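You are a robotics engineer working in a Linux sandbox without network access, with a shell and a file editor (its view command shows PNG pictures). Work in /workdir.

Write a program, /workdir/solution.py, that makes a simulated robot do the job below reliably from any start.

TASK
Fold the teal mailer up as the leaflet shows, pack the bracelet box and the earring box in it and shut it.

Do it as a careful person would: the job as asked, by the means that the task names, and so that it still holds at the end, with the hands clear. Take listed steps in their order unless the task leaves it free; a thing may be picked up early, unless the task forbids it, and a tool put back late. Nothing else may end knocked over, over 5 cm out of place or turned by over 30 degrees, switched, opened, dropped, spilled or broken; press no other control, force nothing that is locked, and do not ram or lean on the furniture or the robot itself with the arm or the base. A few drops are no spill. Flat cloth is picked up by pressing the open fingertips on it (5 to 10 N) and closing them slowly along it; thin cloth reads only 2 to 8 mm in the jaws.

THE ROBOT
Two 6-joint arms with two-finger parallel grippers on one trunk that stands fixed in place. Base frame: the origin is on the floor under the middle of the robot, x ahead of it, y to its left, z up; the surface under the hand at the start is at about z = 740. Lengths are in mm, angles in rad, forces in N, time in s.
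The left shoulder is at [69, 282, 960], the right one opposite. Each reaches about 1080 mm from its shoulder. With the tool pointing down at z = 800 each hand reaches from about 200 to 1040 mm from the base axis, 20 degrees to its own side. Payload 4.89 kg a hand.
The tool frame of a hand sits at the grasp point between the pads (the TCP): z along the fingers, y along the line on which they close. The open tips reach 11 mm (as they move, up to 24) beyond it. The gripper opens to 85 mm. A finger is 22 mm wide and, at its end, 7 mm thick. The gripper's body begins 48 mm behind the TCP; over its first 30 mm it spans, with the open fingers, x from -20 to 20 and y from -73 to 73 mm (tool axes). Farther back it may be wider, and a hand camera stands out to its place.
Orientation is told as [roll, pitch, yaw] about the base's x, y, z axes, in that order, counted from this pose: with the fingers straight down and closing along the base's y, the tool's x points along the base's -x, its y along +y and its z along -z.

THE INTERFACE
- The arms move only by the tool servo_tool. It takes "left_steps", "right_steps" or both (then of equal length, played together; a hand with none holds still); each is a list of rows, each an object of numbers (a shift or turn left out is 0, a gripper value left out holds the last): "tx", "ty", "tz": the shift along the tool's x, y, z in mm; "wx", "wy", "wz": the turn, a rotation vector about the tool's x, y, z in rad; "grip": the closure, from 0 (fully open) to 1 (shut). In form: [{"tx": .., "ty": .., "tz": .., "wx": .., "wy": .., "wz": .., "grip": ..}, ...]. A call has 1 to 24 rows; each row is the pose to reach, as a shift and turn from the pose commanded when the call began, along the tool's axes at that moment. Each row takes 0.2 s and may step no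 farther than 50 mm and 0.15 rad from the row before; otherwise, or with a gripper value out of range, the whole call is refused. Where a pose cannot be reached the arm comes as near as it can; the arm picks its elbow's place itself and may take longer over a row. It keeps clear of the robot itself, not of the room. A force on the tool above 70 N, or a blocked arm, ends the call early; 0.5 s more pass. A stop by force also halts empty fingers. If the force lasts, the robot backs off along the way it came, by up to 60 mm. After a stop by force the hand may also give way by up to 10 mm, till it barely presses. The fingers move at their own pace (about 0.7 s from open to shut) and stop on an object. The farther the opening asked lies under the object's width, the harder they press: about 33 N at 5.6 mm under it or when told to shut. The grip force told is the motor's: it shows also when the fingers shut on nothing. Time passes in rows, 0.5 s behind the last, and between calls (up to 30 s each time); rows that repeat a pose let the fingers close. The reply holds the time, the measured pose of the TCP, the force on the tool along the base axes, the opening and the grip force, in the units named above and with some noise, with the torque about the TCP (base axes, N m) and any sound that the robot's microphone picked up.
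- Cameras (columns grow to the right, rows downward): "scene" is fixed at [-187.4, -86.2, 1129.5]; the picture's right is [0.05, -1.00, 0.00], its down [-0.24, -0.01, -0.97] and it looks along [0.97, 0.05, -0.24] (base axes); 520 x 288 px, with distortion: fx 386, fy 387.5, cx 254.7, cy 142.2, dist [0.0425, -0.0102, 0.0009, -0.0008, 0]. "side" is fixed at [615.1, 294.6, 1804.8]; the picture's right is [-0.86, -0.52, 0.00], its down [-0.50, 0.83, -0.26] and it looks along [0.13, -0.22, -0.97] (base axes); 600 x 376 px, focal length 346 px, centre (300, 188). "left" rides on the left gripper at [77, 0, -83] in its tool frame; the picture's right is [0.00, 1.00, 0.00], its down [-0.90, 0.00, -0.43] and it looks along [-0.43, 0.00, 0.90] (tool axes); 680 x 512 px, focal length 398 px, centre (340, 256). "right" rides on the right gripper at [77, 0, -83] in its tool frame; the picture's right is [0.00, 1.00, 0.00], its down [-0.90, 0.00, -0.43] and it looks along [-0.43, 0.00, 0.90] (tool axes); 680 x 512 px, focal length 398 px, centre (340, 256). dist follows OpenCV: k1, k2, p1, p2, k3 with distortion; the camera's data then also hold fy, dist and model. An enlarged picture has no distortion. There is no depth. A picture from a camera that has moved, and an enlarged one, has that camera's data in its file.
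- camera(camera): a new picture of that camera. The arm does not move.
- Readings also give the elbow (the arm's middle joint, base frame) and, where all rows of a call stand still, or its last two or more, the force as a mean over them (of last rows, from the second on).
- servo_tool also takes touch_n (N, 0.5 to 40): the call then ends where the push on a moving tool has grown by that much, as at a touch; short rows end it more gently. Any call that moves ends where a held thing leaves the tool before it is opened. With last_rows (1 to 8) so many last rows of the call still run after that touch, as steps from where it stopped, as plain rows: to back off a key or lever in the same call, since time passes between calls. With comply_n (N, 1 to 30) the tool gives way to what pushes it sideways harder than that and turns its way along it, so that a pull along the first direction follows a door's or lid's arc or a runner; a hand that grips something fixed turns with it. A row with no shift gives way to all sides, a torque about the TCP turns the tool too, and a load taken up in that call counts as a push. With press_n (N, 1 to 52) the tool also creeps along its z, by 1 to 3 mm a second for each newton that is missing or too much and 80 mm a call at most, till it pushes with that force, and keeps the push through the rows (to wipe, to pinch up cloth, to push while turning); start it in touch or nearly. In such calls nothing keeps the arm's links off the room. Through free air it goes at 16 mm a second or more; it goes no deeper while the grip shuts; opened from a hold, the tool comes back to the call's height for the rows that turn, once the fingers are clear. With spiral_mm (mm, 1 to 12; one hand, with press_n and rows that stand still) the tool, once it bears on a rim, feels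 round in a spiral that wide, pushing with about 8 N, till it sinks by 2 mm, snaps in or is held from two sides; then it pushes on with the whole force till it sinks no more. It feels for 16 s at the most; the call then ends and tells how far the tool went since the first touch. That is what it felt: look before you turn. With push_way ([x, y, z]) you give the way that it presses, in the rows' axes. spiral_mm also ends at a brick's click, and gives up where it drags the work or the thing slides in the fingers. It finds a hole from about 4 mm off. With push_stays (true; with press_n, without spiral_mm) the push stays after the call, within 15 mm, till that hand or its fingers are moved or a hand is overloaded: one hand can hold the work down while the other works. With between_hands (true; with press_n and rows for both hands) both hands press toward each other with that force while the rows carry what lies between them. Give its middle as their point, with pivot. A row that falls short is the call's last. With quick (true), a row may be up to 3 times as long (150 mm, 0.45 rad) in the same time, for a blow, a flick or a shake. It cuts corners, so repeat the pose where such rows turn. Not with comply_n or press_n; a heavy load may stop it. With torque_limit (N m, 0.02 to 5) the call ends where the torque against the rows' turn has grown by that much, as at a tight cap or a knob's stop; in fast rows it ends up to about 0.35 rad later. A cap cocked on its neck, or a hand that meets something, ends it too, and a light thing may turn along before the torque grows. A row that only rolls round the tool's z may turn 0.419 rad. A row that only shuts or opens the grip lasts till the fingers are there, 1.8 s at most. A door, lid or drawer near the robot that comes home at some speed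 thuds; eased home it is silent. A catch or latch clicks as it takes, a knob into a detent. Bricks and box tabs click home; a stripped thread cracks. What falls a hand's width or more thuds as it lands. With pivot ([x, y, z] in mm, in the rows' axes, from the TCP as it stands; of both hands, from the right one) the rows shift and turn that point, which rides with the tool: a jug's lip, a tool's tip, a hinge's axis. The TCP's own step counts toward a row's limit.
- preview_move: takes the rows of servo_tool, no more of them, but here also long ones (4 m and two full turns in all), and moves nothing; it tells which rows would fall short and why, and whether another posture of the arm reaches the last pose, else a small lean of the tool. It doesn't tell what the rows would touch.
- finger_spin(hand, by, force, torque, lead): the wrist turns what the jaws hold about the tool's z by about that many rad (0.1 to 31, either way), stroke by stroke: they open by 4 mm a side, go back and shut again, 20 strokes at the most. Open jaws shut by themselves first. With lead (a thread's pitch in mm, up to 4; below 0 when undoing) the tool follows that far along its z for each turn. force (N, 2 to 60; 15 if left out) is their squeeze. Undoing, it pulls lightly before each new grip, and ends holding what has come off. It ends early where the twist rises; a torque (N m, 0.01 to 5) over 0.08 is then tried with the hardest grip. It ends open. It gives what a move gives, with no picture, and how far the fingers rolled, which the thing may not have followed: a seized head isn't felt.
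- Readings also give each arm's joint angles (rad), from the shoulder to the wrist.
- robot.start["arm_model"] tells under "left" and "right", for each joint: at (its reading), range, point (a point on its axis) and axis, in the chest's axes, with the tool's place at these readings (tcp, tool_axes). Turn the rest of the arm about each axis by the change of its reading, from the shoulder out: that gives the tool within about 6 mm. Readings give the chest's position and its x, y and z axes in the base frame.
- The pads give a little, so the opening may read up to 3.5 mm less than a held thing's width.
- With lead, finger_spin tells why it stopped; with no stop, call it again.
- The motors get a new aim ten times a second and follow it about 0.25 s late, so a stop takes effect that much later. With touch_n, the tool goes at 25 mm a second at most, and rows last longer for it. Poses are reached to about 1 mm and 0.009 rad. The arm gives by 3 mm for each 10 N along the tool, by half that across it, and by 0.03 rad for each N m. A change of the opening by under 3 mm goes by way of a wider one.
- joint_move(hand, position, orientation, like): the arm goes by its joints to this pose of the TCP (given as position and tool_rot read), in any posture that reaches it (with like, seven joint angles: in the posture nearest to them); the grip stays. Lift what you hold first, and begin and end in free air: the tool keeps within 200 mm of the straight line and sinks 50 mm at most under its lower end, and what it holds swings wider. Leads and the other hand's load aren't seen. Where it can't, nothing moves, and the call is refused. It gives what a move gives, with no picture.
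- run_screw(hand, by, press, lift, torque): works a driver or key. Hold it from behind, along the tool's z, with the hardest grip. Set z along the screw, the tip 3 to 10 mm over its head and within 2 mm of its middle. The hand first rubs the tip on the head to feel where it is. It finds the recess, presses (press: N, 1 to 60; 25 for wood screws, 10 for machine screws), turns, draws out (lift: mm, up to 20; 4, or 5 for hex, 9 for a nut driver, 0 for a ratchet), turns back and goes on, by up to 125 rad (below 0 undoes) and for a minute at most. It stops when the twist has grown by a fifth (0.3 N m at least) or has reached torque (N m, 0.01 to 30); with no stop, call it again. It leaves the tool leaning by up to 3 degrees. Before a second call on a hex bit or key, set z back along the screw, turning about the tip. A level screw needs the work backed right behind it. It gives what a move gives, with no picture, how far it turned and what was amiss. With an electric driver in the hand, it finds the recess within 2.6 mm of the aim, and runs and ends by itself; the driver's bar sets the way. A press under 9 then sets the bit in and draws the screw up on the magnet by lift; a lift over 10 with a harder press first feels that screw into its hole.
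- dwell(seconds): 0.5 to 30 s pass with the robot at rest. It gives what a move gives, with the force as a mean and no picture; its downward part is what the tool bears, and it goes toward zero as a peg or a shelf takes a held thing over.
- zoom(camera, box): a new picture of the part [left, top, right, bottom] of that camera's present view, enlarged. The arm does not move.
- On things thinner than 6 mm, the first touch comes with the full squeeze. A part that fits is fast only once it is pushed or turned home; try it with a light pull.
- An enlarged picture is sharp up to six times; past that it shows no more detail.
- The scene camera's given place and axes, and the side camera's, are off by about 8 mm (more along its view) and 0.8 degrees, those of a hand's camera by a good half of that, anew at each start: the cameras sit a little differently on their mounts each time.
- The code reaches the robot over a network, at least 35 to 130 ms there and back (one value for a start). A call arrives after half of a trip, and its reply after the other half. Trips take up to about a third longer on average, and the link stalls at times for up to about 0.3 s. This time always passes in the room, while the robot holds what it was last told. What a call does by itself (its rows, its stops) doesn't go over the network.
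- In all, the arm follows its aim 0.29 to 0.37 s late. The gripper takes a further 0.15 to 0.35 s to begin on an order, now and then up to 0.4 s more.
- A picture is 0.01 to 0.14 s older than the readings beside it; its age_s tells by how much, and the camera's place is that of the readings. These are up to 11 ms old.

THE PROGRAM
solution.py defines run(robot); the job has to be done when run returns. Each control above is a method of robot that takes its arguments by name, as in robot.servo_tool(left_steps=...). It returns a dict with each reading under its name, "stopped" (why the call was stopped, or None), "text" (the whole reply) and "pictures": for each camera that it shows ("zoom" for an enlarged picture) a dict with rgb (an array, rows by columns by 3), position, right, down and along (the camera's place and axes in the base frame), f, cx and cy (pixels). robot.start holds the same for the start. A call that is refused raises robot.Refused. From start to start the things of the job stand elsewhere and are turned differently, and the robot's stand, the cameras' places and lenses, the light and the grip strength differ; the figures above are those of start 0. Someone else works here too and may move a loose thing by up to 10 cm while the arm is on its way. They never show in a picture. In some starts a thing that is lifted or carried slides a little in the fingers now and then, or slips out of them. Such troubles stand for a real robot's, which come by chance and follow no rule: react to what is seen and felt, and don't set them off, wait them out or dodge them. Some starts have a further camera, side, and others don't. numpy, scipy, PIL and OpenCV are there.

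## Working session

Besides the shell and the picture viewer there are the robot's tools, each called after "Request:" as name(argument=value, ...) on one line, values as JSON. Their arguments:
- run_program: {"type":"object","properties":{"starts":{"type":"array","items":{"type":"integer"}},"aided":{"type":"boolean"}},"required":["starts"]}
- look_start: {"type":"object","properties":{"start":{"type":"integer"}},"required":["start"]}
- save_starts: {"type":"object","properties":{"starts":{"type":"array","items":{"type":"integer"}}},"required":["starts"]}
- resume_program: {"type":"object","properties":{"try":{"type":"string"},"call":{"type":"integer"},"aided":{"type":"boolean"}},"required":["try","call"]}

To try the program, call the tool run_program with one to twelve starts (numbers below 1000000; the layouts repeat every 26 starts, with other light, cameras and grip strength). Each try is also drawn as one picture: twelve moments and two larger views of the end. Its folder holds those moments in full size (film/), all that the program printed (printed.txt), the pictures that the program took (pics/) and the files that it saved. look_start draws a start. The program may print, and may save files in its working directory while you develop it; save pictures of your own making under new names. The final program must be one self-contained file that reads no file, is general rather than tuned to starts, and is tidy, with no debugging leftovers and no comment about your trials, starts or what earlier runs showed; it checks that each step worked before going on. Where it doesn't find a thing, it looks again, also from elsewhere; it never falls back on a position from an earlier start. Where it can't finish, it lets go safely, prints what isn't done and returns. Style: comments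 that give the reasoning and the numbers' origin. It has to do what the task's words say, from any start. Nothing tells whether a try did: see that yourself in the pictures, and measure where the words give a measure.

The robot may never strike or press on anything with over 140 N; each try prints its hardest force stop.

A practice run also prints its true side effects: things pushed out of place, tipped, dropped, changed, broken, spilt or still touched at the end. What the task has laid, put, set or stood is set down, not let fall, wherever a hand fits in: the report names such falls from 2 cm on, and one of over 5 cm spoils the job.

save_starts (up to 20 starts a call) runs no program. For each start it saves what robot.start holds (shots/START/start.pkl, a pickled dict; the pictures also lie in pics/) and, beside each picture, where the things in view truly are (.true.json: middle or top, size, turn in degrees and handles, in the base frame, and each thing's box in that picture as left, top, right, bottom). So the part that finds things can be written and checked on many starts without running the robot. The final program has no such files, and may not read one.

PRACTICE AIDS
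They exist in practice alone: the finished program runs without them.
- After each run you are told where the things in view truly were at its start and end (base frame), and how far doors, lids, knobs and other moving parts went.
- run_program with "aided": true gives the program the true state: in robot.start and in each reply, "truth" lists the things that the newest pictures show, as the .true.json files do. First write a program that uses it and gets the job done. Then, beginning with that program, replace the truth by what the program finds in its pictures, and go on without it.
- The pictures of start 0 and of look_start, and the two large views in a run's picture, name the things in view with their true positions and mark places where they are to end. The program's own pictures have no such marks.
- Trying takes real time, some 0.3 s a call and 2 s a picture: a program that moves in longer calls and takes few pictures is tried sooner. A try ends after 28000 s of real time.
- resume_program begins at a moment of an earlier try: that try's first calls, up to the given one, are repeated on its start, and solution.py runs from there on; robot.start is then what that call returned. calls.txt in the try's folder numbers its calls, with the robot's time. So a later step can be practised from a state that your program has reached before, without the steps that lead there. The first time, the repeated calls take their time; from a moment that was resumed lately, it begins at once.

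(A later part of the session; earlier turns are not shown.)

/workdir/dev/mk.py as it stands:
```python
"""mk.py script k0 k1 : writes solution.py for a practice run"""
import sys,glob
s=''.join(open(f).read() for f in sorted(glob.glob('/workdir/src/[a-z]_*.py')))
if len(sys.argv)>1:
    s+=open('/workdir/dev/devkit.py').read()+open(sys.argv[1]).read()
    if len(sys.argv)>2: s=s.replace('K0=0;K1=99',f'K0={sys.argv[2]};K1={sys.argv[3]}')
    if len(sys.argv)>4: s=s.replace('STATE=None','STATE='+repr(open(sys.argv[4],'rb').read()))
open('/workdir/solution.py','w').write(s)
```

```bash
cd /workdir && cat src/g_pack.py
```

```text
# ----------------------------------------------------------------------------
# Packing, with the hand on the tray's side. The two boxes do not fit end to end
# between the lid's wings, so the long one lies at the back and the small one
# before it.
# ----------------------------------------------------------------------------
ITEMS = {'bracelet box': (55.0, 21.0), 'earring box': (25.0, 25.0)}     # half lengths
ITEM_TALL = 19.0
PLACES = {'bracelet box': flat_pose(-5, -3, 180, CARD), 'earring box': flat_pose(-14, -19, -90, CARD)}


def item_colour(name, rgb):
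    """Where a map has the item's colour."""
    green, blue, bright = tints(rgb)
    if name == 'earring box':
        return (green < -0.35) & (0.2 * green < blue) & (blue < -0.7 * green) & (bright > 30)
    # Cream differs too little from wood for a fixed rule, so it is held against the wood.
    dullest, brown = rgb.min(-1), (green + blue < -0.3) & (bright > 45)
    if not brown.any():
        return brown
    return ((dullest > 1.15 * np.percentile(dullest[brown], 60))
            & (green + blue > np.median((green + blue)[brown]) + 0.15) & (green < 0.15) & (blue < 0.1))


def find_item(view, name, near, reach, ground):
    """The pose of an item within reach of a point, or None. ground gives its height at a point.
    Glare may whiten the glossy tops, so colour only tells where to look for the outline."""
    a, b = ITEMS[name]
    yaws = np.arange(0, 90 if a == b else 180, 1.5)

    def grown(by):
        return [rectangle(-a - by, a + by, -b - by, b + by)]

    def seen(point, half, cell, height):
        line = np.arange(-half, half + 1, cell)
        grid = np.stack(np.meshgrid(line + point[0], line + point[1], [ground(point) + height],
                                    indexing='ij'), -1)[:, :, 0]
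        return grid, view.at(view.pixels(grid))

    def edges(rgb):
        """From 0 to 1; a step of a tenth in brightness counts half."""
        level = np.log(cv2.GaussianBlur(rgb, (0, 0), 0.8) + 30)
        slope = np.sqrt(np.square(np.gradient(level, axis=(0, 1))).sum(0).mean(-1))
        return slope / (slope + 0.03)

    grid, rgb = seen(near, reach + a + 20, 3, ITEM_TALL)
    coloured = item_colour(name, rgb)
    rough, _ = search(grid, [(2.0 * coloured, grown(0)), (-1.0 * coloured, grown(15))], yaws[::4])
    for point in (rough[:3, 3], near):
        foot = edges(seen(point, a + 40, 1, 0)[1])
        grid, rgb = seen(point, a + 40, 1, ITEM_TALL)
        top, coloured = edges(rgb), item_colour(name, rgb)
        both = top + 0.4 * foot
        both -= cv2.GaussianBlur(both, (0, 0), 4)
        item, _ = search(grid, [(both, grown(0.5)), (0.05 * coloured - both, grown(-1.5))], yaws)
        within = drawn(grown(-1.5), item, grid)
        outline = drawn(grown(0.5), item, grid) > within
        edged, filled = (top[outline] > 0.4).mean(), coloured[within > 0].mean()
        if edged > 0.85 and (filled > 0.15 or np.linalg.norm((item[:3, 3] - near)[:2]) < 6):
            return flat_pose(*item[:2, 3], yaw_of(item), ground(item[:3, 3]))
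    return None


def grip(name, lean=0, across=0, skew=0, back=0):
    """A spot round an item, in its frame. For more reach the wrist may lean along the item
    and a little across it, and the hand may stand askew and toward the item's near end."""
    opening = min(FULL_OPEN, 2 * ITEMS[name][1] + 20 + 0.7 * abs(skew))
    height = 4.5 + PAD_WIDE / 2 * abs(sin(lean)) + (opening / 2 - 4) * abs(sin(across))
    return carried(flat_pose(-back, 0, skew), spot((0, 0, height), (-lean, across), 0, opening))


GRIPS = sorted(((lean, across, skew, back)
                for lean in (0, 10, -10, 20, -20, 30, 40, 48, 55) for across in (0, 5, -5, 10, -10)
                for skew in (0, 10, -10, 20, -20) for back in (0, 12, 30)),
               key=lambda way: np.abs(way) @ (1, 3, 1.5, 0.6))
SQUEEZE = 7                 # 5.6 mm under a thing's width gives the full grip force
LIFT = 28                   # a carried item just clears the other one
GATE = np.array([-235.0, -25, 0])           # from here, an empty hand gets past the standing lid
LOOK_HEIGHT = 170           # from here, a pixel is under 1 mm and the whole tray is in view
# Places over the mailer and its left wall; what a wall hides from one, the next one shows.
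PEEKS = [spot((x, y, LOOK_HEIGHT), camera=camera, opening=FULL_OPEN) for x, y, camera in (
    (-70, -40, -150), (-10, -40, -100), (-50, -20, -170), (-110, -50, -100), (-160, -10, -170))]


def corners(name, item, inset=0):
    a, b = np.subtract(ITEMS[name], inset)
    return apply(item, rectangle(-a, a, -b, b))


def offset(name, item, seen):
    """The shift and the least turn that take an item to where it was seen."""
    a, b = ITEMS[name]
    off = inverse(item) @ seen
    return np.r_[off[:2, 3], wrap(yaw_of(off), 90 if a == b else 180)]


def way_in(name):
    """An item's (pose, pace) from the desk into the mailer. The desk's edge may be near, so the
    way hugs the lid, and it stays low for as long as it can: what slips out stays on the desk."""
    place = PLACES[name]
    swivel = wrap(yaw_of(place) - 180)
    way = [(flat_pose(x, y, 180 + part * swivel, z), 30) for x, y, z, part in (
        (-205, 100, LIFT, 0), (-188, 25, LIFT, 0.4), (-170, -5, RIM + 6, 0.6),
        (-150, -10, RIM + 12, 0.7), (-20, -10, RIM + 12, 1))]
    return way + [(shifted(place, RIM * Z), EASY), (shifted(place, 22 * Z), 14)]


def is_packed(name, item):
    """Whether an item, told in the mailer's frame, is out of the way of what comes next: the
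    wings come down 79 mm from the middle, and the tuck and the pushing fingers at the front."""
    x, y, _ = corners(name, item).T
    front = -55 if name == 'earring box' else -30
    return np.abs(x).max() < 77 and front < y.min() and y.max() < HALF_Y


class Packer(Worker):
    HAND = 'left'

    def __init__(self, hands, eyes, site):
        super().__init__(hands, eyes)
        self.site, self.arm = site, hands.arms[self.HAND]

    def local(self, item):
        return inverse(self.eyes.mailer) @ item

    def off_mailer(self, points):
        """How far points lie outside the mailer's walls."""
        return (np.abs(apply(inverse(self.eyes.mailer), points)[..., :2]) - (HALF_X, HALF_Y)).max(-1)

    def ground(self, point):
        on_tray = (np.abs(apply(inverse(self.site.tray), point)[:2]) < (TRAY_X + 10, TRAY_Y + 10)).all()
        return DESK + (CARD if self.off_mailer(point) < 0 else TRAY_FLOOR if on_tray else 0)

    def margin(self, *spots):
        """How well spots are within reach, and clear of the leaflet, the desk and the lid."""
        T = self.eyes.mailer @ np.array([tool_pose(s) for s in spots])
        balls = self.arm.balls(T)
        p = apply(inverse(self.eyes.mailer), balls)
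        off_lid = np.linalg.norm(p - p.clip((-140, 60, 0), (140, 75, 240)), axis=-1) - Arm.RADII
        return min(self.arm.margin(T).min(), self.site.off_leaflet(balls).min(), off_lid.min(),
                   (p[..., 2] - Arm.RADII)[:, 2:].min())

    def travel(self, goal, height):
        """Takes the empty hand to a spot; between the mailer and the desk it goes by the gate."""
        here, path = self.here(self.HAND), []
        if max(here[1], goal[1]) > 30 > min(here[1], goal[1]) and max(here[0], goal[0]) > GATE[0]:
            path = [spot((min(s[0], GATE[0]), s[1] if s[1] > 30 else GATE[1], height),
                         s[3:5], s[5], goal[6]) for s in (here, goal)]
        self.go(self.HAND, *[s for s in path if self.margin(s) > 0], goal, rest=1)

    def views_of(self, point):
        """Yields pictures of a place on the desk; none if the hand cannot get over it."""
        if self.off_mailer(point) < 40:
            for post in PEEKS[:2]:
                self.travel(post, LOOK_HEIGHT)
                self.eyes.look([self.HAND], doubt=ONE_CAMERA + 2)
                yield self.eyes.views[0]
            return
        out = (point - self.arm.base) * (1, 1, 0)
        lean = np.clip((np.linalg.norm(out) - 850) / 8, 0, 30)      # upright, the arm reaches 900
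        post = carried(self.local(flat_pose(*point[:2], bearing_of(out), DESK)),
                       spot((-30 - 4.5 * lean, 0, LOOK_HEIGHT), (-lean, 0), 180, FULL_OPEN))
        if post[1] < 200:                   # beside the standing lid
            post[0] = min(post[0], GATE[0] + 15)
        if self.margin(post) > 0:
            self.travel(post, LOOK_HEIGHT)
            yield self.eyes.view(self.HAND)

    def find(self, name, near):
        """Looks for an item that lies flat: round a point, then from the tray to the mailer."""
        tray, (mailer, gate) = self.site.tray[:3, 3], apply(self.eyes.mailer, [0 * X, (-180, 20, 0)])
        others = [mailer, gate, (gate + tray) / 2, tray, tray + (-60, 130, 0)]
        for point in [near] + sorted(others, key=lambda p: np.linalg.norm(p - near)):
            for view in self.views_of(point):
                item = find_item(view, name, point, 200, self.ground)
                if item is not None and not self.site.behind_leaflet(item[:3, 3]):
                    return item
        return None

    def choose_grip(self, name, item, ways=GRIPS):
        """The plainest grip that the arm can take: the item's pose turned to suit it, and the grip."""
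        a, b = ITEMS[name]
        turns = [item @ flat_pose(0, 0, yaw) for yaw in range(0, 360, 90 if a == b else 180)]
        off = self.off_mailer(item[:3, 3])
        wanted = yaw_of(PLACES[name]) if off < 0 else 200       # the camera looks toward the lid
        turns.sort(key=lambda T: abs(wrap(yaw_of(self.local(T)) - wanted)))
        if off < 0:
            del turns[1:]
        for needed in (15, 5):
            for way in ways if off > 100 else ways[:1]:
                overlap = a - way[3] - b * abs(sin(way[2]))      # of the pad nearer to the end
                for turned in turns if overlap > 12 else ():
                    s = grip(name, *way)
                    # At the height of the walls, the fingers stand out 22 mm beyond their opening.
                    knuckles = self.off_mailer(apply(turned, np.outer((-1, 1), Y) * (s[6] / 2 + 22)))
                    s = carried(self.local(turned), s)
                    if ((knuckles.max() < 12 if off < 0 else knuckles.min() > 25)
                            and self.margin(s, moved(s, LIFT * Z)) > needed):
                        return turned, way
        return None, None

    def pick(self, name, item):
        """Grips an item. The result is its pose and the grip, or None if that did not work."""
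        hand = self.HAND
        for _ in range(3):
            item, way = self.choose_grip(name, item)
            if way is None:
                return None
            s = carried(self.local(item), grip(name, *way))
            above = moved(s, 35 * Z - 40 * tool_pose(s)[:3, 2])
            self.travel(above, 130)
            seen = find_item(self.eyes.view(hand), name, item[:3, 3], 110, self.ground)
            if seen is None:
                return None
            off = offset(name, item, seen)
            item = item @ flat_pose(*off, seen[2, 3] - item[2, 3])
            if np.abs(off).max() < 8:
                break
        s = carried(self.local(item), grip(name, *way))
        self.go(hand, moved(s, 22 * Z), rest=1)
        # A last look, just over the item: were it moved, a finger would come down on it.
        seen = find_item(self.eyes.view(hand), name, item[:3, 3], 30, self.ground)
        if seen is not None and (np.abs(offset(name, item, seen)) < (12, 7, 12)).all():
            # The tips reach farther as they close, so the hand is set for the item's width.
            width = 2 * ITEMS[name][1]
            self.go(hand, (s, 6), rest=1)
            self.go(hand, moved(s, opening=width - SQUEEZE), rest=3)
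            if abs(self.hands.width(hand) - width) < 5:
                return item @ swing(-way[3] * X, Z, way[2]), way
        self.go(hand, s[6], above)
        return None

    def draw_nearer(self, name, item):
        """One fingertip reaches farther than a grip. Pressed on the nearest corner of an item
        with 6 N, it draws the item along."""
        hand, item = self.HAND, self.local(item)
        toward = unit((apply(inverse(self.eyes.mailer), self.arm.base) - item[:3, 3]) * (1, 1, 0))
        point = max(corners(name, item, 12), key=toward.dot) + ITEM_TALL * Z
        for lean in (30, 40, 48, 55):
            s = touching(point, Z, lean * toward[:2], bearing_of(-toward))
            if self.margin(s) > 0:
                pressing = self.loaded(hand, s, -6 * Z)
                self.travel(moved(s, 30 * toward + 40 * Z), 130)
                self.go(hand, moved(s, 6 * Z), (pressing, 4), (moved(pressing, 22 * toward), 5),
                        moved(s, 50 * toward + 40 * Z))
                return
        raise Failed(f'the {name} is out of reach')

    def stage(self, name, item, way):
        """The nearest free place on the desk where an item can be gripped from straight above."""
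        places = np.mgrid[-400:401:25, -400:401:25, :1].reshape(3, -1).T + (*item[:2, 3], DESK)
        room = np.minimum(self.site.room(places), self.site.inside(places))
        places = places[(room > ITEMS[name][0] + 30)
                        & (apply(inverse(self.eyes.mailer), places)[:, 0] < GATE[0] + 20)]
        s = grip(name, *way[:2], 0, way[3])
        for place in sorted(places, key=lambda p: np.linalg.norm(p - item[:3, 3])):
            for swivel in (0, 25, -25):
                T = flat_pose(*place[:2], yaw_of(item) + swivel, DESK)
                held = [carried(self.local(blend(item, T, k)), s) for k in (0.5, 1)]
                if self.margin(*held) > 15 and self.choose_grip(name, shifted(T, 20 * X), GRIPS[:1])[1]:
                    return self.local(T)
        raise Failed(f'there is no free place to change the grip on the {name}')

    def bring(self, name, item, way):
        """Takes a held item into the mailer, or nearer if the hand leans. The hand stops where
        the item slips out; the result tells whether it did."""
        hand, start = self.HAND, self.local(item)
        if any(way[:2]):
            goal = self.stage(name, item, way)
            path = [(shifted(goal, (LIFT + TRAY_FLOOR) * Z), 25)]
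        else:
            goal, inside = PLACES[name], self.off_mailer(item[:3, 3]) < 0
            path = [(shifted(goal, LIFT * Z), SLOW)] if inside else way_in(name)
        held = carried(inverse(start), self.here(hand))
        path = [(shifted(start, LIFT * Z), SLOW), *path, (shifted(goal, -0.5 * Z), 6)]
        slipped = self.go(hand, *[(carried(T, held), pace) for T, pace in path], carrying=True, rest=1)
        opened = moved(self.here(hand), opening=held[6] + 16)
        self.go(hand, opened[6], (at_height(opened, max(opened[2], CLEAR)), EASY))
        return slipped

    def find_lump(self, name):
        """Where the item's colour is, however it lies, in or beside the mailer: the middle of
        the space that shows this colour from the most sides."""
        space = np.moveaxis(np.mgrid[-270:100:5, -120:140:5, 5:80:5], 0, -1).reshape(-1, 15, 3)
        votes = 0
        for post in PEEKS[1:]:
            self.travel(post, LOOK_HEIGHT)
            view = self.eyes.view(self.HAND)
            coloured = ndimage.binary_opening(item_colour(name, view.rgb), iterations=3)
            votes += view.at(view.pixels(apply(self.eyes.mailer, space)), np.float32(coloured))
        for needed in (3.5, 2.5, 1.5):
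            if (votes > needed).sum() > 200:            # half of the smaller item's volume
                return np.median(space[votes > needed], axis=0)
        raise Failed(f'the {name} was not found where a hand can grip it')

    def lay_flat(self, lump):
        """An item that leans on a side wall is gripped along that wall and pressed down in the
        open, where it swivels flat between the pads."""
        hand, (x, y, z) = self.HAND, lump
        y, way = (y, [(-185, y), (-215, 50)]) if x < -HALF_X else (-5, [(-10, -5)])
        self.go(hand, spot((x, y, CLEAR + 20), camera=180, opening=FULL_OPEN), rest=1)
        self.hands.feel_down(hand, max(z, ITEM_TALL))
        self.go(hand, ITEM_TALL - SQUEEZE)
        if self.hands.width(hand) > ITEM_TALL - 4:
            held = moved(self.here(hand), 6 * Z)
            self.go(hand, held, *[np.r_[point, held[2:]] for point in way], pace=SLOW, carrying=True)
            self.hands.feel_down(hand, CARD + 2, 15)
        self.go(hand, min(self.hands.width(hand) + 12, FULL_OPEN))

    def drag(self, lump, way):
        """A fingertip on an item's top draws it along, and tips it over if it stands on edge."""
        hand, (x, y, _) = self.HAND, lump
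        # The fingertip leads with its edge; lying flat, it would hold the item upright.
        self.go(hand, spot((x, y, CLEAR + 20), 10 * unit(way)[:2], -90 if x < -HALF_X else 180), rest=1)
        if self.hands.feel_down(hand, ITEM_TALL - 5):
            pressing = self.loaded(hand, self.here(hand), -6 * Z)
            self.go(hand, pressing, moved(pressing, way), pace=SLOW)

    def free(self, name, item, attempt):
        """Brings a fallen item into the open. How it lies is hard to see unless it lies flat,
        so the remedies take turns."""
        flat = item is not None and attempt < 2
        lump = self.local(item)[:3, 3] if flat else self.find_lump(name)
        to_place = turn(Z, bearing_of(PLACES[name][:3, 3] - lump)) @ X
        way = (-50, 15, 0) if lump[0] < -HALF_X else 30 * to_place
        if flat or attempt % 3:
            self.drag(lump, turn(Z, -60 * (attempt % 3 == 2)) @ way)
        else:
            self.lay_flat(lump)
        self.go(self.HAND, (at_height(self.here(self.HAND), CLEAR + 20), EASY))

    def put(self, name, near):
        """Brings an item to its place in the mailer, wherever it lies or falls on the way."""
        fallen, remedies = False, 0
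        for _ in range(14):
            self.bear(OTHER[self.HAND], -FIRM_N * Z)
            item = self.find(name, near)
            packed = item is not None and is_packed(name, self.local(item))
            # What has fallen into the mailer is taken up again and set down in its place.
            picked = item is not None and (fallen or not packed) and self.pick(name, item)
            if picked:
                fallen, remedies = self.bring(name, *picked), 0
            elif packed:
                return self.local(item)
            elif item is None or self.off_mailer(item[:3, 3]) < 100:
                self.free(name, item, remedies)
                remedies += 1
            elif self.choose_grip(name, item)[1] is None:
                self.draw_nearer(name, item)
            near = self.hands.spot(self.HAND)[:3]
        raise Failed(f'the {name} could not be put in the mailer')

    def push_back(self, x):
        """The open gripper is too wide to set the bracelet box down by the back wall, so two
        spread fingers slide it there."""
        def behind(y, z):
            return spot((min(x, -10), y, z), opening=56)

        self.go(self.HAND, *self.over(self.HAND, behind(-44, 30)),
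                (behind(-44, 9), SLOW), (behind(2, 9), 6), rest=1)
        self.go(self.HAND, (behind(-10, 9), SLOW), behind(-10, CLEAR))

    def stow_bracelet(self):
        item = self.put('bracelet box', self.site.tray[:3, 3])
        for _ in range(3):
            self.push_back(item[0, 3])
            item = self.put('bracelet box', apply(self.eyes.mailer, (item[0, 3], 34, 0)))
            if corners('bracelet box', item)[:, 1].min() > 8:   # the earring box will end at 6
                return
        raise Failed('the bracelet box would not slide to the back')

    def pack(self):
        self.hold_wall(OTHER[self.HAND], squarely=True)
        self.stow_bracelet()
        self.put('earring box', self.site.tray[:3, 3])
        self.look()
```

```bash
cd /workdir && python dev/mk.py && tail -25 solution.py && grep -c "" solution.py
```

```text
    def pack(self):
        self.hold_wall(OTHER[self.HAND], squarely=True)
        self.stow_bracelet()
        self.put('earring box', self.site.tray[:3, 3])
        self.look()


def run(robot):
    hands = Hands(robot)
    eyes = Eyes(robot, hands)
    folder = Folder(hands, eyes)
    undone = ['folding the mailer', 'packing the two boxes', 'shutting the lid']
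    try:
        site = eyes.survey()
        Placer(hands, eyes, site).place()
        for step in (folder.fold_up, Packer(hands, eyes, site).pack, folder.shut_lid):
            step()
            undone.pop(0)
        print('The mailer is folded, packed and shut.')
    except (Failed, robot.Refused) as reason:
        print(f'Not done: {", ".join(undone)}; {reason}.')
        try:
            hands.let_go()
        except (Failed, robot.Refused) as reason:
            print(f'The hands may not be clear of the work; {reason}.')
1834
```

Request:
run_program(starts=[104,105,106,107,108,109,110,111,112,113,114,115])

```text
start 104: the program ran to its end; ended at 470 s after 237 calls; force stops 0; side effects: none; picture: runs/036_start104/film.png
truly, at the start (base frame, mm): teal mailer middle [694.0, -24.0, 741.0], turned -176.0 degrees; bracelet box middle [854.0, 300.0, 753.0], turned 111.0 degrees; teal mailer inside top [695.0, -28.0, 743.0], turned -176.0 degrees; earring box middle [894.0, 198.0, 753.0], turned 21.0 degrees; teal mailer tuck flap middle [713.0, -296.0, 741.0], turned to -0.0 degrees (shut 90.0, open 0.0); teal mailer lid middle [707.0, -208.0, 741.0], turned to 0.0 degrees (shut 90.0, open 0.0); mailer leaflet middle [883.0, -394.0, 873.0], turned -133.0 degrees; teal mailer right lid wing middle [597.0, -216.0, 741.0], turned to 0.0 degrees (shut 90.0, open 0.0); teal mailer left lid wing middle [817.0, -201.0, 741.0], turned to 0.0 degrees (shut 90.0, open 0.0); teal mailer back wall middle [701.0, -117.0, 741.0], turned to -0.0 degrees (shut 90.0, open 0.0); teal mailer right back ear middle [579.0, -124.0, 741.0], turned to 0.0 degrees (shut 90.0, open 0.0); teal mailer left back ear middle [823.0, -107.0, 741.0], turned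 to 0.0 degrees (shut 90.0, open 0.0); teal mailer right outer wall middle [565.0, -33.0, 741.0], turned to 0.0 degrees (shut 90.0, open 0.0); teal mailer left outer wall middle [824.0, -15.0, 741.0], turned to 0.0 degrees (shut 90.0, open 0.0); teal mailer right wall top middle [530.0, -35.0, 741.0], turned to 0.0 degrees (shut 90.0, open 0.0); teal mailer left wall top middle [859.0, -13.0, 741.0], turned to 0.0 degrees (shut 90.0, open 0.0)
truly, at the end (base frame, mm): teal mailer middle [604.0, -45.0, 741.0], turned -103.0 degrees; bracelet box middle [638.0, -49.0, 752.0], turned 77.0 degrees; teal mailer inside top [608.0, -46.0, 743.0], turned -103.0 degrees; earring box middle [585.0, -28.0, 752.0], turned 77.0 degrees; teal mailer left wall top middle [626.0, 48.0, 804.0], turned to 93.1 degrees (shut 90.0, open 0.0); teal mailer right wall top middle [583.0, -138.0, 805.0], turned to 88.2 degrees (shut 90.0, open 0.0); teal mailer left front ear middle [591.0, 56.0, 773.0], turned to 89.5 degrees (shut 90.0, open 0.0); teal mailer right front ear middle [548.0, -129.0, 773.0], turned to 89.5 degrees (shut 90.0, open 0.0); teal mailer left lid wing middle [625.0, 36.0, 779.0], turned to 98.4 degrees (shut 90.0, open 0.0); teal mailer right lid wing middle [588.0, -127.0, 779.0], turned to 97.8 degrees (shut 90.0, open 0.0); teal mailer left outer wall middle [627.0, 51.0, 773.0], turned to 89.6 degrees (shut 90.0, open 0.0); teal mailer right outer wall middle [582.0, -141.0, 773.0], turned to 89.5 degrees (shut 90.0, open 0.0); teal mailer left inner wall middle [625.0, 44.0, 773.0], turned to 86.2 degrees (shut 90.0, open 0.0); teal mailer right inner wall middle [584.0, -134.0, 774.0], turned to 91.1 degrees (shut 90.0, open 0.0); teal mailer left back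 ear middle [659.0, 40.0, 772.0], turned to 89.5 degrees (shut 90.0, open 0.0); teal mailer right back ear middle [616.0, -145.0, 772.0], turned to 89.5 degrees (shut 90.0, open 0.0)
truly, parts that move: teal mailer tuck flap turns from 90 (shut) to 0 (open) degrees: -0 at the start, -52 to 109.2 on the way, 86.5 at the end; teal mailer lid turns from 90 (shut) to 0 (open) degrees: 0 at the start, -40.4 to 92.9 on the way, 92.8 at the end; teal mailer right lid wing turns from 90 (shut) to 0 (open) degrees: 0 at the start, -0.2 to 172 on the way, 97.8 at the end; teal mailer left lid wing turns from 90 (shut) to 0 (open) degrees: 0 at the start, 0 to 172 on the way, 98.4 at the end; teal mailer back wall turns from 90 (shut) to 0 (open) degrees: -0 at the start, -0.1 to 159.5 on the way, 87.5 at the end; teal mailer right back ear turns from 90 (shut) to 0 (open) degrees: 0 at the start, -68.1 to 158.4 on the way, 89.5 at the end; teal mailer left back ear turns from 90 (shut) to 0 (open) degrees: 0 at the start, -68.1 to 157.7 on the way, 89.5 at the end; teal mailer right outer wall turns from 90 (shut) to 0 (open) degrees: 0 at the start, -0.1 to 90.4 on the way, 89.5 at the end
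The mailer is folded, packed and shut.

start 105: the program ran to its end; ended at 507 s after 244 calls; force stops 0; side effects: none; picture: runs/036_start105/film.png
truly, at the start (base frame, mm): teal mailer middle [660.0, -69.0, 741.0], turned -102.0 degrees; bracelet box middle [1012.0, 97.0, 753.0], turned -54.0 degrees; teal mailer inside top [664.0, -70.0, 743.0], turned -102.0 degrees; earring box middle [947.0, 186.0, 753.0], turned -144.0 degrees; teal mailer right outer wall middle [633.0, -196.0, 741.0], turned to 0.0 degrees (shut 90.0, open 0.0); teal mailer right wall top middle [625.0, -230.0, 741.0], turned to 0.0 degrees (shut 90.0, open 0.0); teal mailer right front ear middle [544.0, -169.0, 741.0], turned to -0.0 degrees (shut 90.0, open 0.0); teal mailer right inner wall middle [618.0, -263.0, 741.0], turned to 0.0 degrees (shut 90.0, open 0.0); teal mailer right back ear middle [724.0, -208.0, 741.0], turned to 0.0 degrees (shut 90.0, open 0.0); teal mailer front wall middle [569.0, -49.0, 741.0], turned to 0.0 degrees (shut 90.0, open 0.0); teal mailer back wall middle [751.0, -88.0, 741.0], turned to -0.0 degrees (shut 90.0, open 0.0); teal mailer left inner wall middle [702.0, 126.0, 741.0], turned to 0.0 degrees (shut 90.0, open 0.0); teal mailer right lid wing middle [818.0, -216.0, 741.0], turned to 0.0 degrees (shut 90.0, open 0.0); teal mailer left wall top middle [694.0, 92.0, 741.0], turned to 0.0 degrees (shut 90.0, open 0.0); teal mailer lid middle [840.0, -107.0, 741.0], turned to 0.0 degrees (shut 90.0, open 0.0); teal mailer left front ear middle [596.0, 70.0, 741.0], turned to -0.0 degrees (shut 90.0, open 0.0)
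truly, at the end (base frame, mm): teal mailer middle [603.0, -109.0, 741.0], turned -90.0 degrees; bracelet box middle [637.0, -105.0, 752.0], turned -91.0 degrees; teal mailer inside top [607.0, -109.0, 743.0], turned -90.0 degrees; earring box middle [584.0, -94.0, 752.0], turned 90.0 degrees; teal mailer right wall top middle [602.0, -204.0, 804.0], turned to 92.6 degrees (shut 90.0, open 0.0); teal mailer left wall top middle [604.0, -13.0, 805.0], turned to 90.3 degrees (shut 90.0, open 0.0); teal mailer right front ear middle [566.0, -203.0, 773.0], turned to 89.5 degrees (shut 90.0, open 0.0); teal mailer left front ear middle [568.0, -13.0, 773.0], turned to 89.5 degrees (shut 90.0, open 0.0); teal mailer right outer wall middle [602.0, -207.0, 773.0], turned to 89.5 degrees (shut 90.0, open 0.0); teal mailer left outer wall middle [604.0, -10.0, 773.0], turned to 89.5 degrees (shut 90.0, open 0.0); teal mailer right lid wing middle [609.0, -192.0, 779.0], turned to 98.7 degrees (shut 90.0, open 0.0); teal mailer left lid wing middle [610.0, -25.0, 779.0], turned to 97.5 degrees (shut 90.0, open 0.0); teal mailer right inner wall middle [602.0, -200.0, 773.0], turned to 86.8 degrees (shut 90.0, open 0.0); teal mailer left inner wall middle [604.0, -17.0, 773.0], turned to 89.1 degrees (shut 90.0, open 0.0); teal mailer right back ear middle [638.0, -204.0, 774.0], turned to 89.5 degrees (shut 90.0, open 0.0); teal mailer left back ear middle [640.0, -14.0, 774.0], turned to 89.5 degrees (shut 90.0, open 0.0)
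truly, parts that move: teal mailer right outer wall turns from 90 (shut) to 0 (open) degrees: 0 at the start, -0.1 to 90.4 on the way, 89.5 at the end; teal mailer right wall top turns from 90 (shut) to 0 (open) degrees: 0 at the start, -0.2 to 97.8 on the way, 92.6 at the end; teal mailer right front ear turns from 90 (shut) to 0 (open) degrees: -0 at the start, -33.2 to 158.4 on the way, 89.5 at the end; teal mailer right inner wall turns from 90 (shut) to 0 (open) degrees: 0 at the start, -0.1 to 108.7 on the way, 86.8 at the end; teal mailer right back ear turns from 90 (shut) to 0 (open) degrees: 0 at the start, -68.9 to 159.6 on the way, 89.5 at the end; teal mailer front wall turns from 90 (shut) to 0 (open) degrees: 0 at the start, 0 to 148.3 on the way, 86.9 at the end; teal mailer back wall turns from 90 (shut) to 0 (open) degrees: -0 at the start, -0.1 to 159.6 on the way, 85.2 at the end; teal mailer left inner wall turns from 90 (shut) to 0 (open) degrees: 0 at the start, 0 to 109.1 on the way, 89.1 at the end
The mailer is folded, packed and shut.

start 106: the program ran to its end; ended at 471 s after 232 calls; force stops 0; side effects: none; picture: runs/036_start106/film.png
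truly, at the start (base frame, mm): teal mailer middle [526.0, 384.0, 741.0], turned -137.0 degrees; bracelet box middle [536.0, 639.0, 753.0], turned -4.0 degrees; teal mailer inside top [529.0, 381.0, 743.0], turned -137.0 degrees; earring box middle [426.0, 647.0, 753.0], turned -94.0 degrees; wooden order tray middle [496.0, 642.0, 744.0], turned -94.0 degrees; teal mailer left front ear middle [554.0, 535.0, 741.0], turned to -0.0 degrees (shut 90.0, open 0.0); teal mailer front wall middle [463.0, 452.0, 741.0], turned to 0.0 degrees (shut 90.0, open 0.0); teal mailer right lid wing middle [571.0, 173.0, 741.0], turned to 0.0 degrees (shut 90.0, open 0.0); teal mailer left outer wall middle [622.0, 472.0, 741.0], turned to 0.0 degrees (shut 90.0, open 0.0); teal mailer left wall top middle [647.0, 496.0, 741.0], turned to 0.0 degrees (shut 90.0, open 0.0); teal mailer right back ear middle [498.0, 234.0, 741.0], turned to 0.0 degrees (shut 90.0, open 0.0); teal mailer left inner wall middle [673.0, 519.0, 741.0], turned to 0.0 degrees (shut 90.0, open 0.0); teal mailer right inner wall middle [380.0, 249.0, 741.0], turned to 0.0 degrees (shut 90.0, open 0.0); teal mailer right wall top middle [405.0, 273.0, 741.0], turned to 0.0 degrees (shut 90.0, open 0.0); teal mailer right front ear middle [374.0, 369.0, 741.0], turned to -0.0 degrees (shut 90.0, open 0.0); teal mailer right outer wall middle [431.0, 296.0, 741.0], turned to 0.0 degrees (shut 90.0, open 0.0)
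truly, at the end (base frame, mm): teal mailer middle [417.0, 256.0, 741.0], turned -96.0 degrees; bracelet box middle [453.0, 257.0, 752.0], turned -95.0 degrees; teal mailer inside top [421.0, 256.0, 743.0], turned -96.0 degrees; earring box middle [399.0, 270.0, 752.0], turned -6.0 degrees; teal mailer right wall top middle [408.0, 162.0, 805.0], turned to 89.5 degrees (shut 90.0, open 0.0); teal mailer left wall top middle [427.0, 351.0, 804.0], turned to 93.4 degrees (shut 90.0, open 0.0); teal mailer right front ear middle [373.0, 165.0, 772.0], turned to 89.5 degrees (shut 90.0, open 0.0); teal mailer left front ear middle [392.0, 355.0, 772.0], turned to 89.5 degrees (shut 90.0, open 0.0); teal mailer right lid wing middle [409.0, 173.0, 779.0], turned to 98.6 degrees (shut 90.0, open 0.0); teal mailer left lid wing middle [426.0, 339.0, 779.0], turned to 98.7 degrees (shut 90.0, open 0.0); teal mailer right outer wall middle [407.0, 158.0, 773.0], turned to 89.6 degrees (shut 90.0, open 0.0); teal mailer right inner wall middle [408.0, 165.0, 774.0], turned to 89.8 degrees (shut 90.0, open 0.0); teal mailer left outer wall middle [427.0, 354.0, 773.0], turned to 89.6 degrees (shut 90.0, open 0.0); teal mailer left inner wall middle [426.0, 347.0, 773.0], turned to 85.9 degrees (shut 90.0, open 0.0); teal mailer right back ear middle [441.0, 158.0, 771.0], turned to 89.6 degrees (shut 90.0, open 0.0); teal mailer lid middle [417.0, 256.0, 802.0], turned to 91.0 degrees (shut 90.0, open 0.0)
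truly, parts that move: teal mailer left front ear turns from 90 (shut) to 0 (open) degrees: -0 at the start, -48.4 to 160.3 on the way, 89.5 at the end; teal mailer front wall turns from 90 (shut) to 0 (open) degrees: 0 at the start, 0 to 152.1 on the way, 88.5 at the end; teal mailer right lid wing turns from 90 (shut) to 0 (open) degrees: 0 at the start, -0.2 to 172 on the way, 98.6 at the end; teal mailer left outer wall turns from 90 (shut) to 0 (open) degrees: 0 at the start, -0.3 to 90.4 on the way, 89.6 at the end; teal mailer left wall top turns from 90 (shut) to 0 (open) degrees: 0 at the start, 0 to 98 on the way, 93.4 at the end; teal mailer right back ear turns from 90 (shut) to 0 (open) degrees: 0 at the start, -57 to 157.6 on the way, 89.6 at the end; teal mailer left inner wall turns from 90 (shut) to 0 (open) degrees: 0 at the start, 0 to 108.8 on the way, 85.9 at the end; teal mailer right inner wall turns from 90 (shut) to 0 (open) degrees: 0 at the start, -0.1 to 109.5 on the way, 89.8 at the end
The mailer is folded, packed and shut.

start 107: the program ran to its end; ended at 474 s after 236 calls; force stops 0; side effects: none; picture: runs/036_start107/film.png
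truly, at the start (base frame, mm): teal mailer middle [489.0, 274.0, 741.0], turned -107.0 degrees; bracelet box middle [528.0, 715.0, 753.0], turned 108.0 degrees; teal mailer inside top [493.0, 273.0, 743.0], turned -107.0 degrees; earring box middle [562.0, 611.0, 753.0], turned 18.0 degrees; teal mailer right inner wall middle [431.0, 83.0, 741.0], turned to 0.0 degrees (shut 90.0, open 0.0); teal mailer right wall top middle [441.0, 116.0, 741.0], turned to 0.0 degrees (shut 90.0, open 0.0); teal mailer right outer wall middle [451.0, 150.0, 741.0], turned to 0.0 degrees (shut 90.0, open 0.0); teal mailer right back ear middle [541.0, 130.0, 741.0], turned to 0.0 degrees (shut 90.0, open 0.0); teal mailer right front ear middle [366.0, 184.0, 741.0], turned to -0.0 degrees (shut 90.0, open 0.0); teal mailer right lid wing middle [634.0, 114.0, 741.0], turned to 0.0 degrees (shut 90.0, open 0.0); teal mailer back wall middle [578.0, 247.0, 741.0], turned to -0.0 degrees (shut 90.0, open 0.0); teal mailer front wall middle [400.0, 301.0, 741.0], turned to 0.0 degrees (shut 90.0, open 0.0); teal mailer lid middle [666.0, 220.0, 741.0], turned to 0.0 degrees (shut 90.0, open 0.0); wooden order tray middle [540.0, 677.0, 744.0], turned 18.0 degrees; teal mailer tuck flap middle [749.0, 194.0, 741.0], turned to -0.0 degrees (shut 90.0, open 0.0); teal mailer left back ear middle [613.0, 364.0, 741.0], turned to 0.0 degrees (shut 90.0, open 0.0)
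truly, at the end (base frame, mm): teal mailer middle [465.0, 190.0, 741.0], turned -98.0 degrees; bracelet box middle [501.0, 189.0, 752.0], turned 83.0 degrees; teal mailer inside top [469.0, 189.0, 743.0], turned -98.0 degrees; earring box middle [445.0, 204.0, 752.0], turned 83.0 degrees; teal mailer right wall top middle [453.0, 96.0, 804.0], turned to 92.3 degrees (shut 90.0, open 0.0); teal mailer left wall top middle [478.0, 284.0, 804.0], turned to 93.2 degrees (shut 90.0, open 0.0); teal mailer right front ear middle [418.0, 100.0, 773.0], turned to 89.5 degrees (shut 90.0, open 0.0); teal mailer left front ear middle [443.0, 289.0, 773.0], turned to 89.5 degrees (shut 90.0, open 0.0); teal mailer right lid wing middle [454.0, 107.0, 779.0], turned to 97.8 degrees (shut 90.0, open 0.0); teal mailer right outer wall middle [452.0, 92.0, 773.0], turned to 89.6 degrees (shut 90.0, open 0.0); teal mailer right inner wall middle [453.0, 99.0, 773.0], turned to 87.1 degrees (shut 90.0, open 0.0); teal mailer left lid wing middle [476.0, 273.0, 779.0], turned to 98.1 degrees (shut 90.0, open 0.0); teal mailer left outer wall middle [478.0, 288.0, 773.0], turned to 89.6 degrees (shut 90.0, open 0.0); teal mailer left inner wall middle [477.0, 281.0, 773.0], turned to 86.2 degrees (shut 90.0, open 0.0); teal mailer right back ear middle [486.0, 91.0, 771.0], turned to 89.6 degrees (shut 90.0, open 0.0); teal mailer lid middle [465.0, 190.0, 802.0], turned to 91.0 degrees (shut 90.0, open 0.0)
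truly, parts that move: teal mailer right inner wall turns from 90 (shut) to 0 (open) degrees: 0 at the start, 0 to 108.8 on the way, 87.1 at the end; teal mailer right wall top turns from 90 (shut) to 0 (open) degrees: 0 at the start, 0 to 97.6 on the way, 92.3 at the end; teal mailer right outer wall turns from 90 (shut) to 0 (open) degrees: 0 at the start, -0.1 to 90.4 on the way, 89.6 at the end; teal mailer right back ear turns from 90 (shut) to 0 (open) degrees: 0 at the start, -56.6 to 156.3 on the way, 89.6 at the end; teal mailer right front ear turns from 90 (shut) to 0 (open) degrees: -0 at the start, -45.9 to 161 on the way, 89.5 at the end; teal mailer right lid wing turns from 90 (shut) to 0 (open) degrees: 0 at the start, 0 to 172 on the way, 97.8 at the end; teal mailer back wall turns from 90 (shut) to 0 (open) degrees: -0 at the start, -0.1 to 156 on the way, 89.3 at the end; teal mailer front wall turns from 90 (shut) to 0 (open) degrees: 0 at the start, 0 to 151.4 on the way, 88 at the end
The mailer is folded, packed and shut.

start 108: the program ran to its end; ended at 466 s after 234 calls; force stops 0; side effects: none; picture: runs/036_start108/film.png
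truly, at the start (base frame, mm): teal mailer middle [519.0, 273.0, 741.0], turned -73.0 degrees; bracelet box middle [545.0, 709.0, 753.0], turned 131.0 degrees; teal mailer inside top [523.0, 274.0, 743.0], turned -73.0 degrees; earring box middle [617.0, 626.0, 753.0], turned 41.0 degrees; teal mailer left inner wall middle [461.0, 464.0, 741.0], turned to 0.0 degrees (shut 90.0, open 0.0); teal mailer left wall top middle [471.0, 431.0, 741.0], turned to 0.0 degrees (shut 90.0, open 0.0); teal mailer left outer wall middle [481.0, 398.0, 741.0], turned to 0.0 degrees (shut 90.0, open 0.0); teal mailer left front ear middle [396.0, 364.0, 741.0], turned to -0.0 degrees (shut 90.0, open 0.0); teal mailer right inner wall middle [577.0, 83.0, 741.0], turned to 0.0 degrees (shut 90.0, open 0.0); teal mailer right wall top middle [567.0, 115.0, 741.0], turned to 0.0 degrees (shut 90.0, open 0.0); teal mailer left back ear middle [571.0, 417.0, 741.0], turned to 0.0 degrees (shut 90.0, open 0.0); teal mailer right outer wall middle [556.0, 149.0, 741.0], turned to 0.0 degrees (shut 90.0, open 0.0); teal mailer right front ear middle [467.0, 130.0, 741.0], turned to -0.0 degrees (shut 90.0, open 0.0); teal mailer right back ear middle [642.0, 183.0, 741.0], turned to 0.0 degrees (shut 90.0, open 0.0); teal mailer front wall middle [430.0, 246.0, 741.0], turned to 0.0 degrees (shut 90.0, open 0.0); teal mailer back wall middle [608.0, 300.0, 741.0], turned to -0.0 degrees (shut 90.0, open 0.0)
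truly, at the end (base frame, mm): teal mailer middle [438.0, 227.0, 741.0], turned -96.0 degrees; bracelet box middle [471.0, 225.0, 752.0], turned 85.0 degrees; teal mailer inside top [442.0, 227.0, 743.0], turned -96.0 degrees; earring box middle [420.0, 242.0, 752.0], turned 86.0 degrees; teal mailer right wall top middle [427.0, 132.0, 804.0], turned to 93.3 degrees (shut 90.0, open 0.0); teal mailer left wall top middle [448.0, 322.0, 804.0], turned to 93.1 degrees (shut 90.0, open 0.0); teal mailer right front ear middle [392.0, 136.0, 773.0], turned to 89.5 degrees (shut 90.0, open 0.0); teal mailer left front ear middle [413.0, 325.0, 773.0], turned to 89.5 degrees (shut 90.0, open 0.0); teal mailer right lid wing middle [431.0, 144.0, 779.0], turned to 98.1 degrees (shut 90.0, open 0.0); teal mailer left lid wing middle [449.0, 310.0, 779.0], turned to 98.5 degrees (shut 90.0, open 0.0); teal mailer left outer wall middle [448.0, 325.0, 773.0], turned to 89.6 degrees (shut 90.0, open 0.0); teal mailer right outer wall middle [427.0, 129.0, 773.0], turned to 89.6 degrees (shut 90.0, open 0.0); teal mailer right inner wall middle [428.0, 136.0, 773.0], turned to 86.1 degrees (shut 90.0, open 0.0); teal mailer left inner wall middle [448.0, 318.0, 773.0], turned to 86.2 degrees (shut 90.0, open 0.0); teal mailer left back ear middle [482.0, 318.0, 772.0], turned to 89.5 degrees (shut 90.0, open 0.0); teal mailer lid middle [440.0, 227.0, 802.0], turned to 92.7 degrees (shut 90.0, open 0.0)
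truly, parts that move: teal mailer left inner wall turns from 90 (shut) to 0 (open) degrees: 0 at the start, 0 to 109.5 on the way, 86.2 at the end; teal mailer left wall top turns from 90 (shut) to 0 (open) degrees: 0 at the start, 0 to 97.8 on the way, 93.1 at the end; teal mailer left outer wall turns from 90 (shut) to 0 (open) degrees: 0 at the start, -0.9 to 90.4 on the way, 89.6 at the end; teal mailer left front ear turns from 90 (shut) to 0 (open) degrees: -0 at the start, -52.5 to 162.5 on the way, 89.5 at the end; teal mailer right inner wall turns from 90 (shut) to 0 (open) degrees: 0 at the start, 0 to 108.5 on the way, 86.1 at the end; teal mailer right wall top turns from 90 (shut) to 0 (open) degrees: 0 at the start, 0 to 98.1 on the way, 93.3 at the end; teal mailer left back ear turns from 90 (shut) to 0 (open) degrees: 0 at the start, -55.7 to 157.3 on the way, 89.5 at the end; teal mailer right outer wall turns from 90 (shut) to 0 (open) degrees: 0 at the start, -0.1 to 90.4 on the way, 89.6 at the end
The mailer is folded, packed and shut.

start 109: the program ran to its end; ended at 634 s after 310 calls; force stops 0; side effects: none; picture: runs/036_start109/film.png
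truly, at the start (base frame, mm): teal mailer middle [691.0, -143.0, 741.0], turned 146.0 degrees; bracelet box middle [975.0, -9.0, 753.0], turned 52.0 degrees; teal mailer inside top [689.0, -146.0, 743.0], turned 146.0 degrees; earring box middle [907.0, -95.0, 753.0], turned -38.0 degrees; teal mailer lid middle [587.0, -295.0, 741.0], turned to 0.0 degrees (shut 90.0, open 0.0); teal mailer left lid wing middle [677.0, -358.0, 741.0], turned to 0.0 degrees (shut 90.0, open 0.0); teal mailer back wall middle [638.0, -220.0, 741.0], turned to -0.0 degrees (shut 90.0, open 0.0); teal mailer tuck flap middle [537.0, -367.0, 741.0], turned to -0.0 degrees (shut 90.0, open 0.0); teal mailer left back ear middle [740.0, -288.0, 741.0], turned to 0.0 degrees (shut 90.0, open 0.0); teal mailer right lid wing middle [495.0, -233.0, 741.0], turned to 0.0 degrees (shut 90.0, open 0.0); teal mailer right back ear middle [538.0, -149.0, 741.0], turned to 0.0 degrees (shut 90.0, open 0.0); teal mailer left outer wall middle [798.0, -216.0, 741.0], turned to 0.0 degrees (shut 90.0, open 0.0); teal mailer left wall top middle [827.0, -236.0, 741.0], turned to 0.0 degrees (shut 90.0, open 0.0); teal mailer right outer wall middle [584.0, -69.0, 741.0], turned to 0.0 degrees (shut 90.0, open 0.0); teal mailer left inner wall middle [855.0, -255.0, 741.0], turned to 0.0 degrees (shut 90.0, open 0.0); teal mailer right wall top middle [555.0, -50.0, 741.0], turned to 0.0 degrees (shut 90.0, open 0.0)
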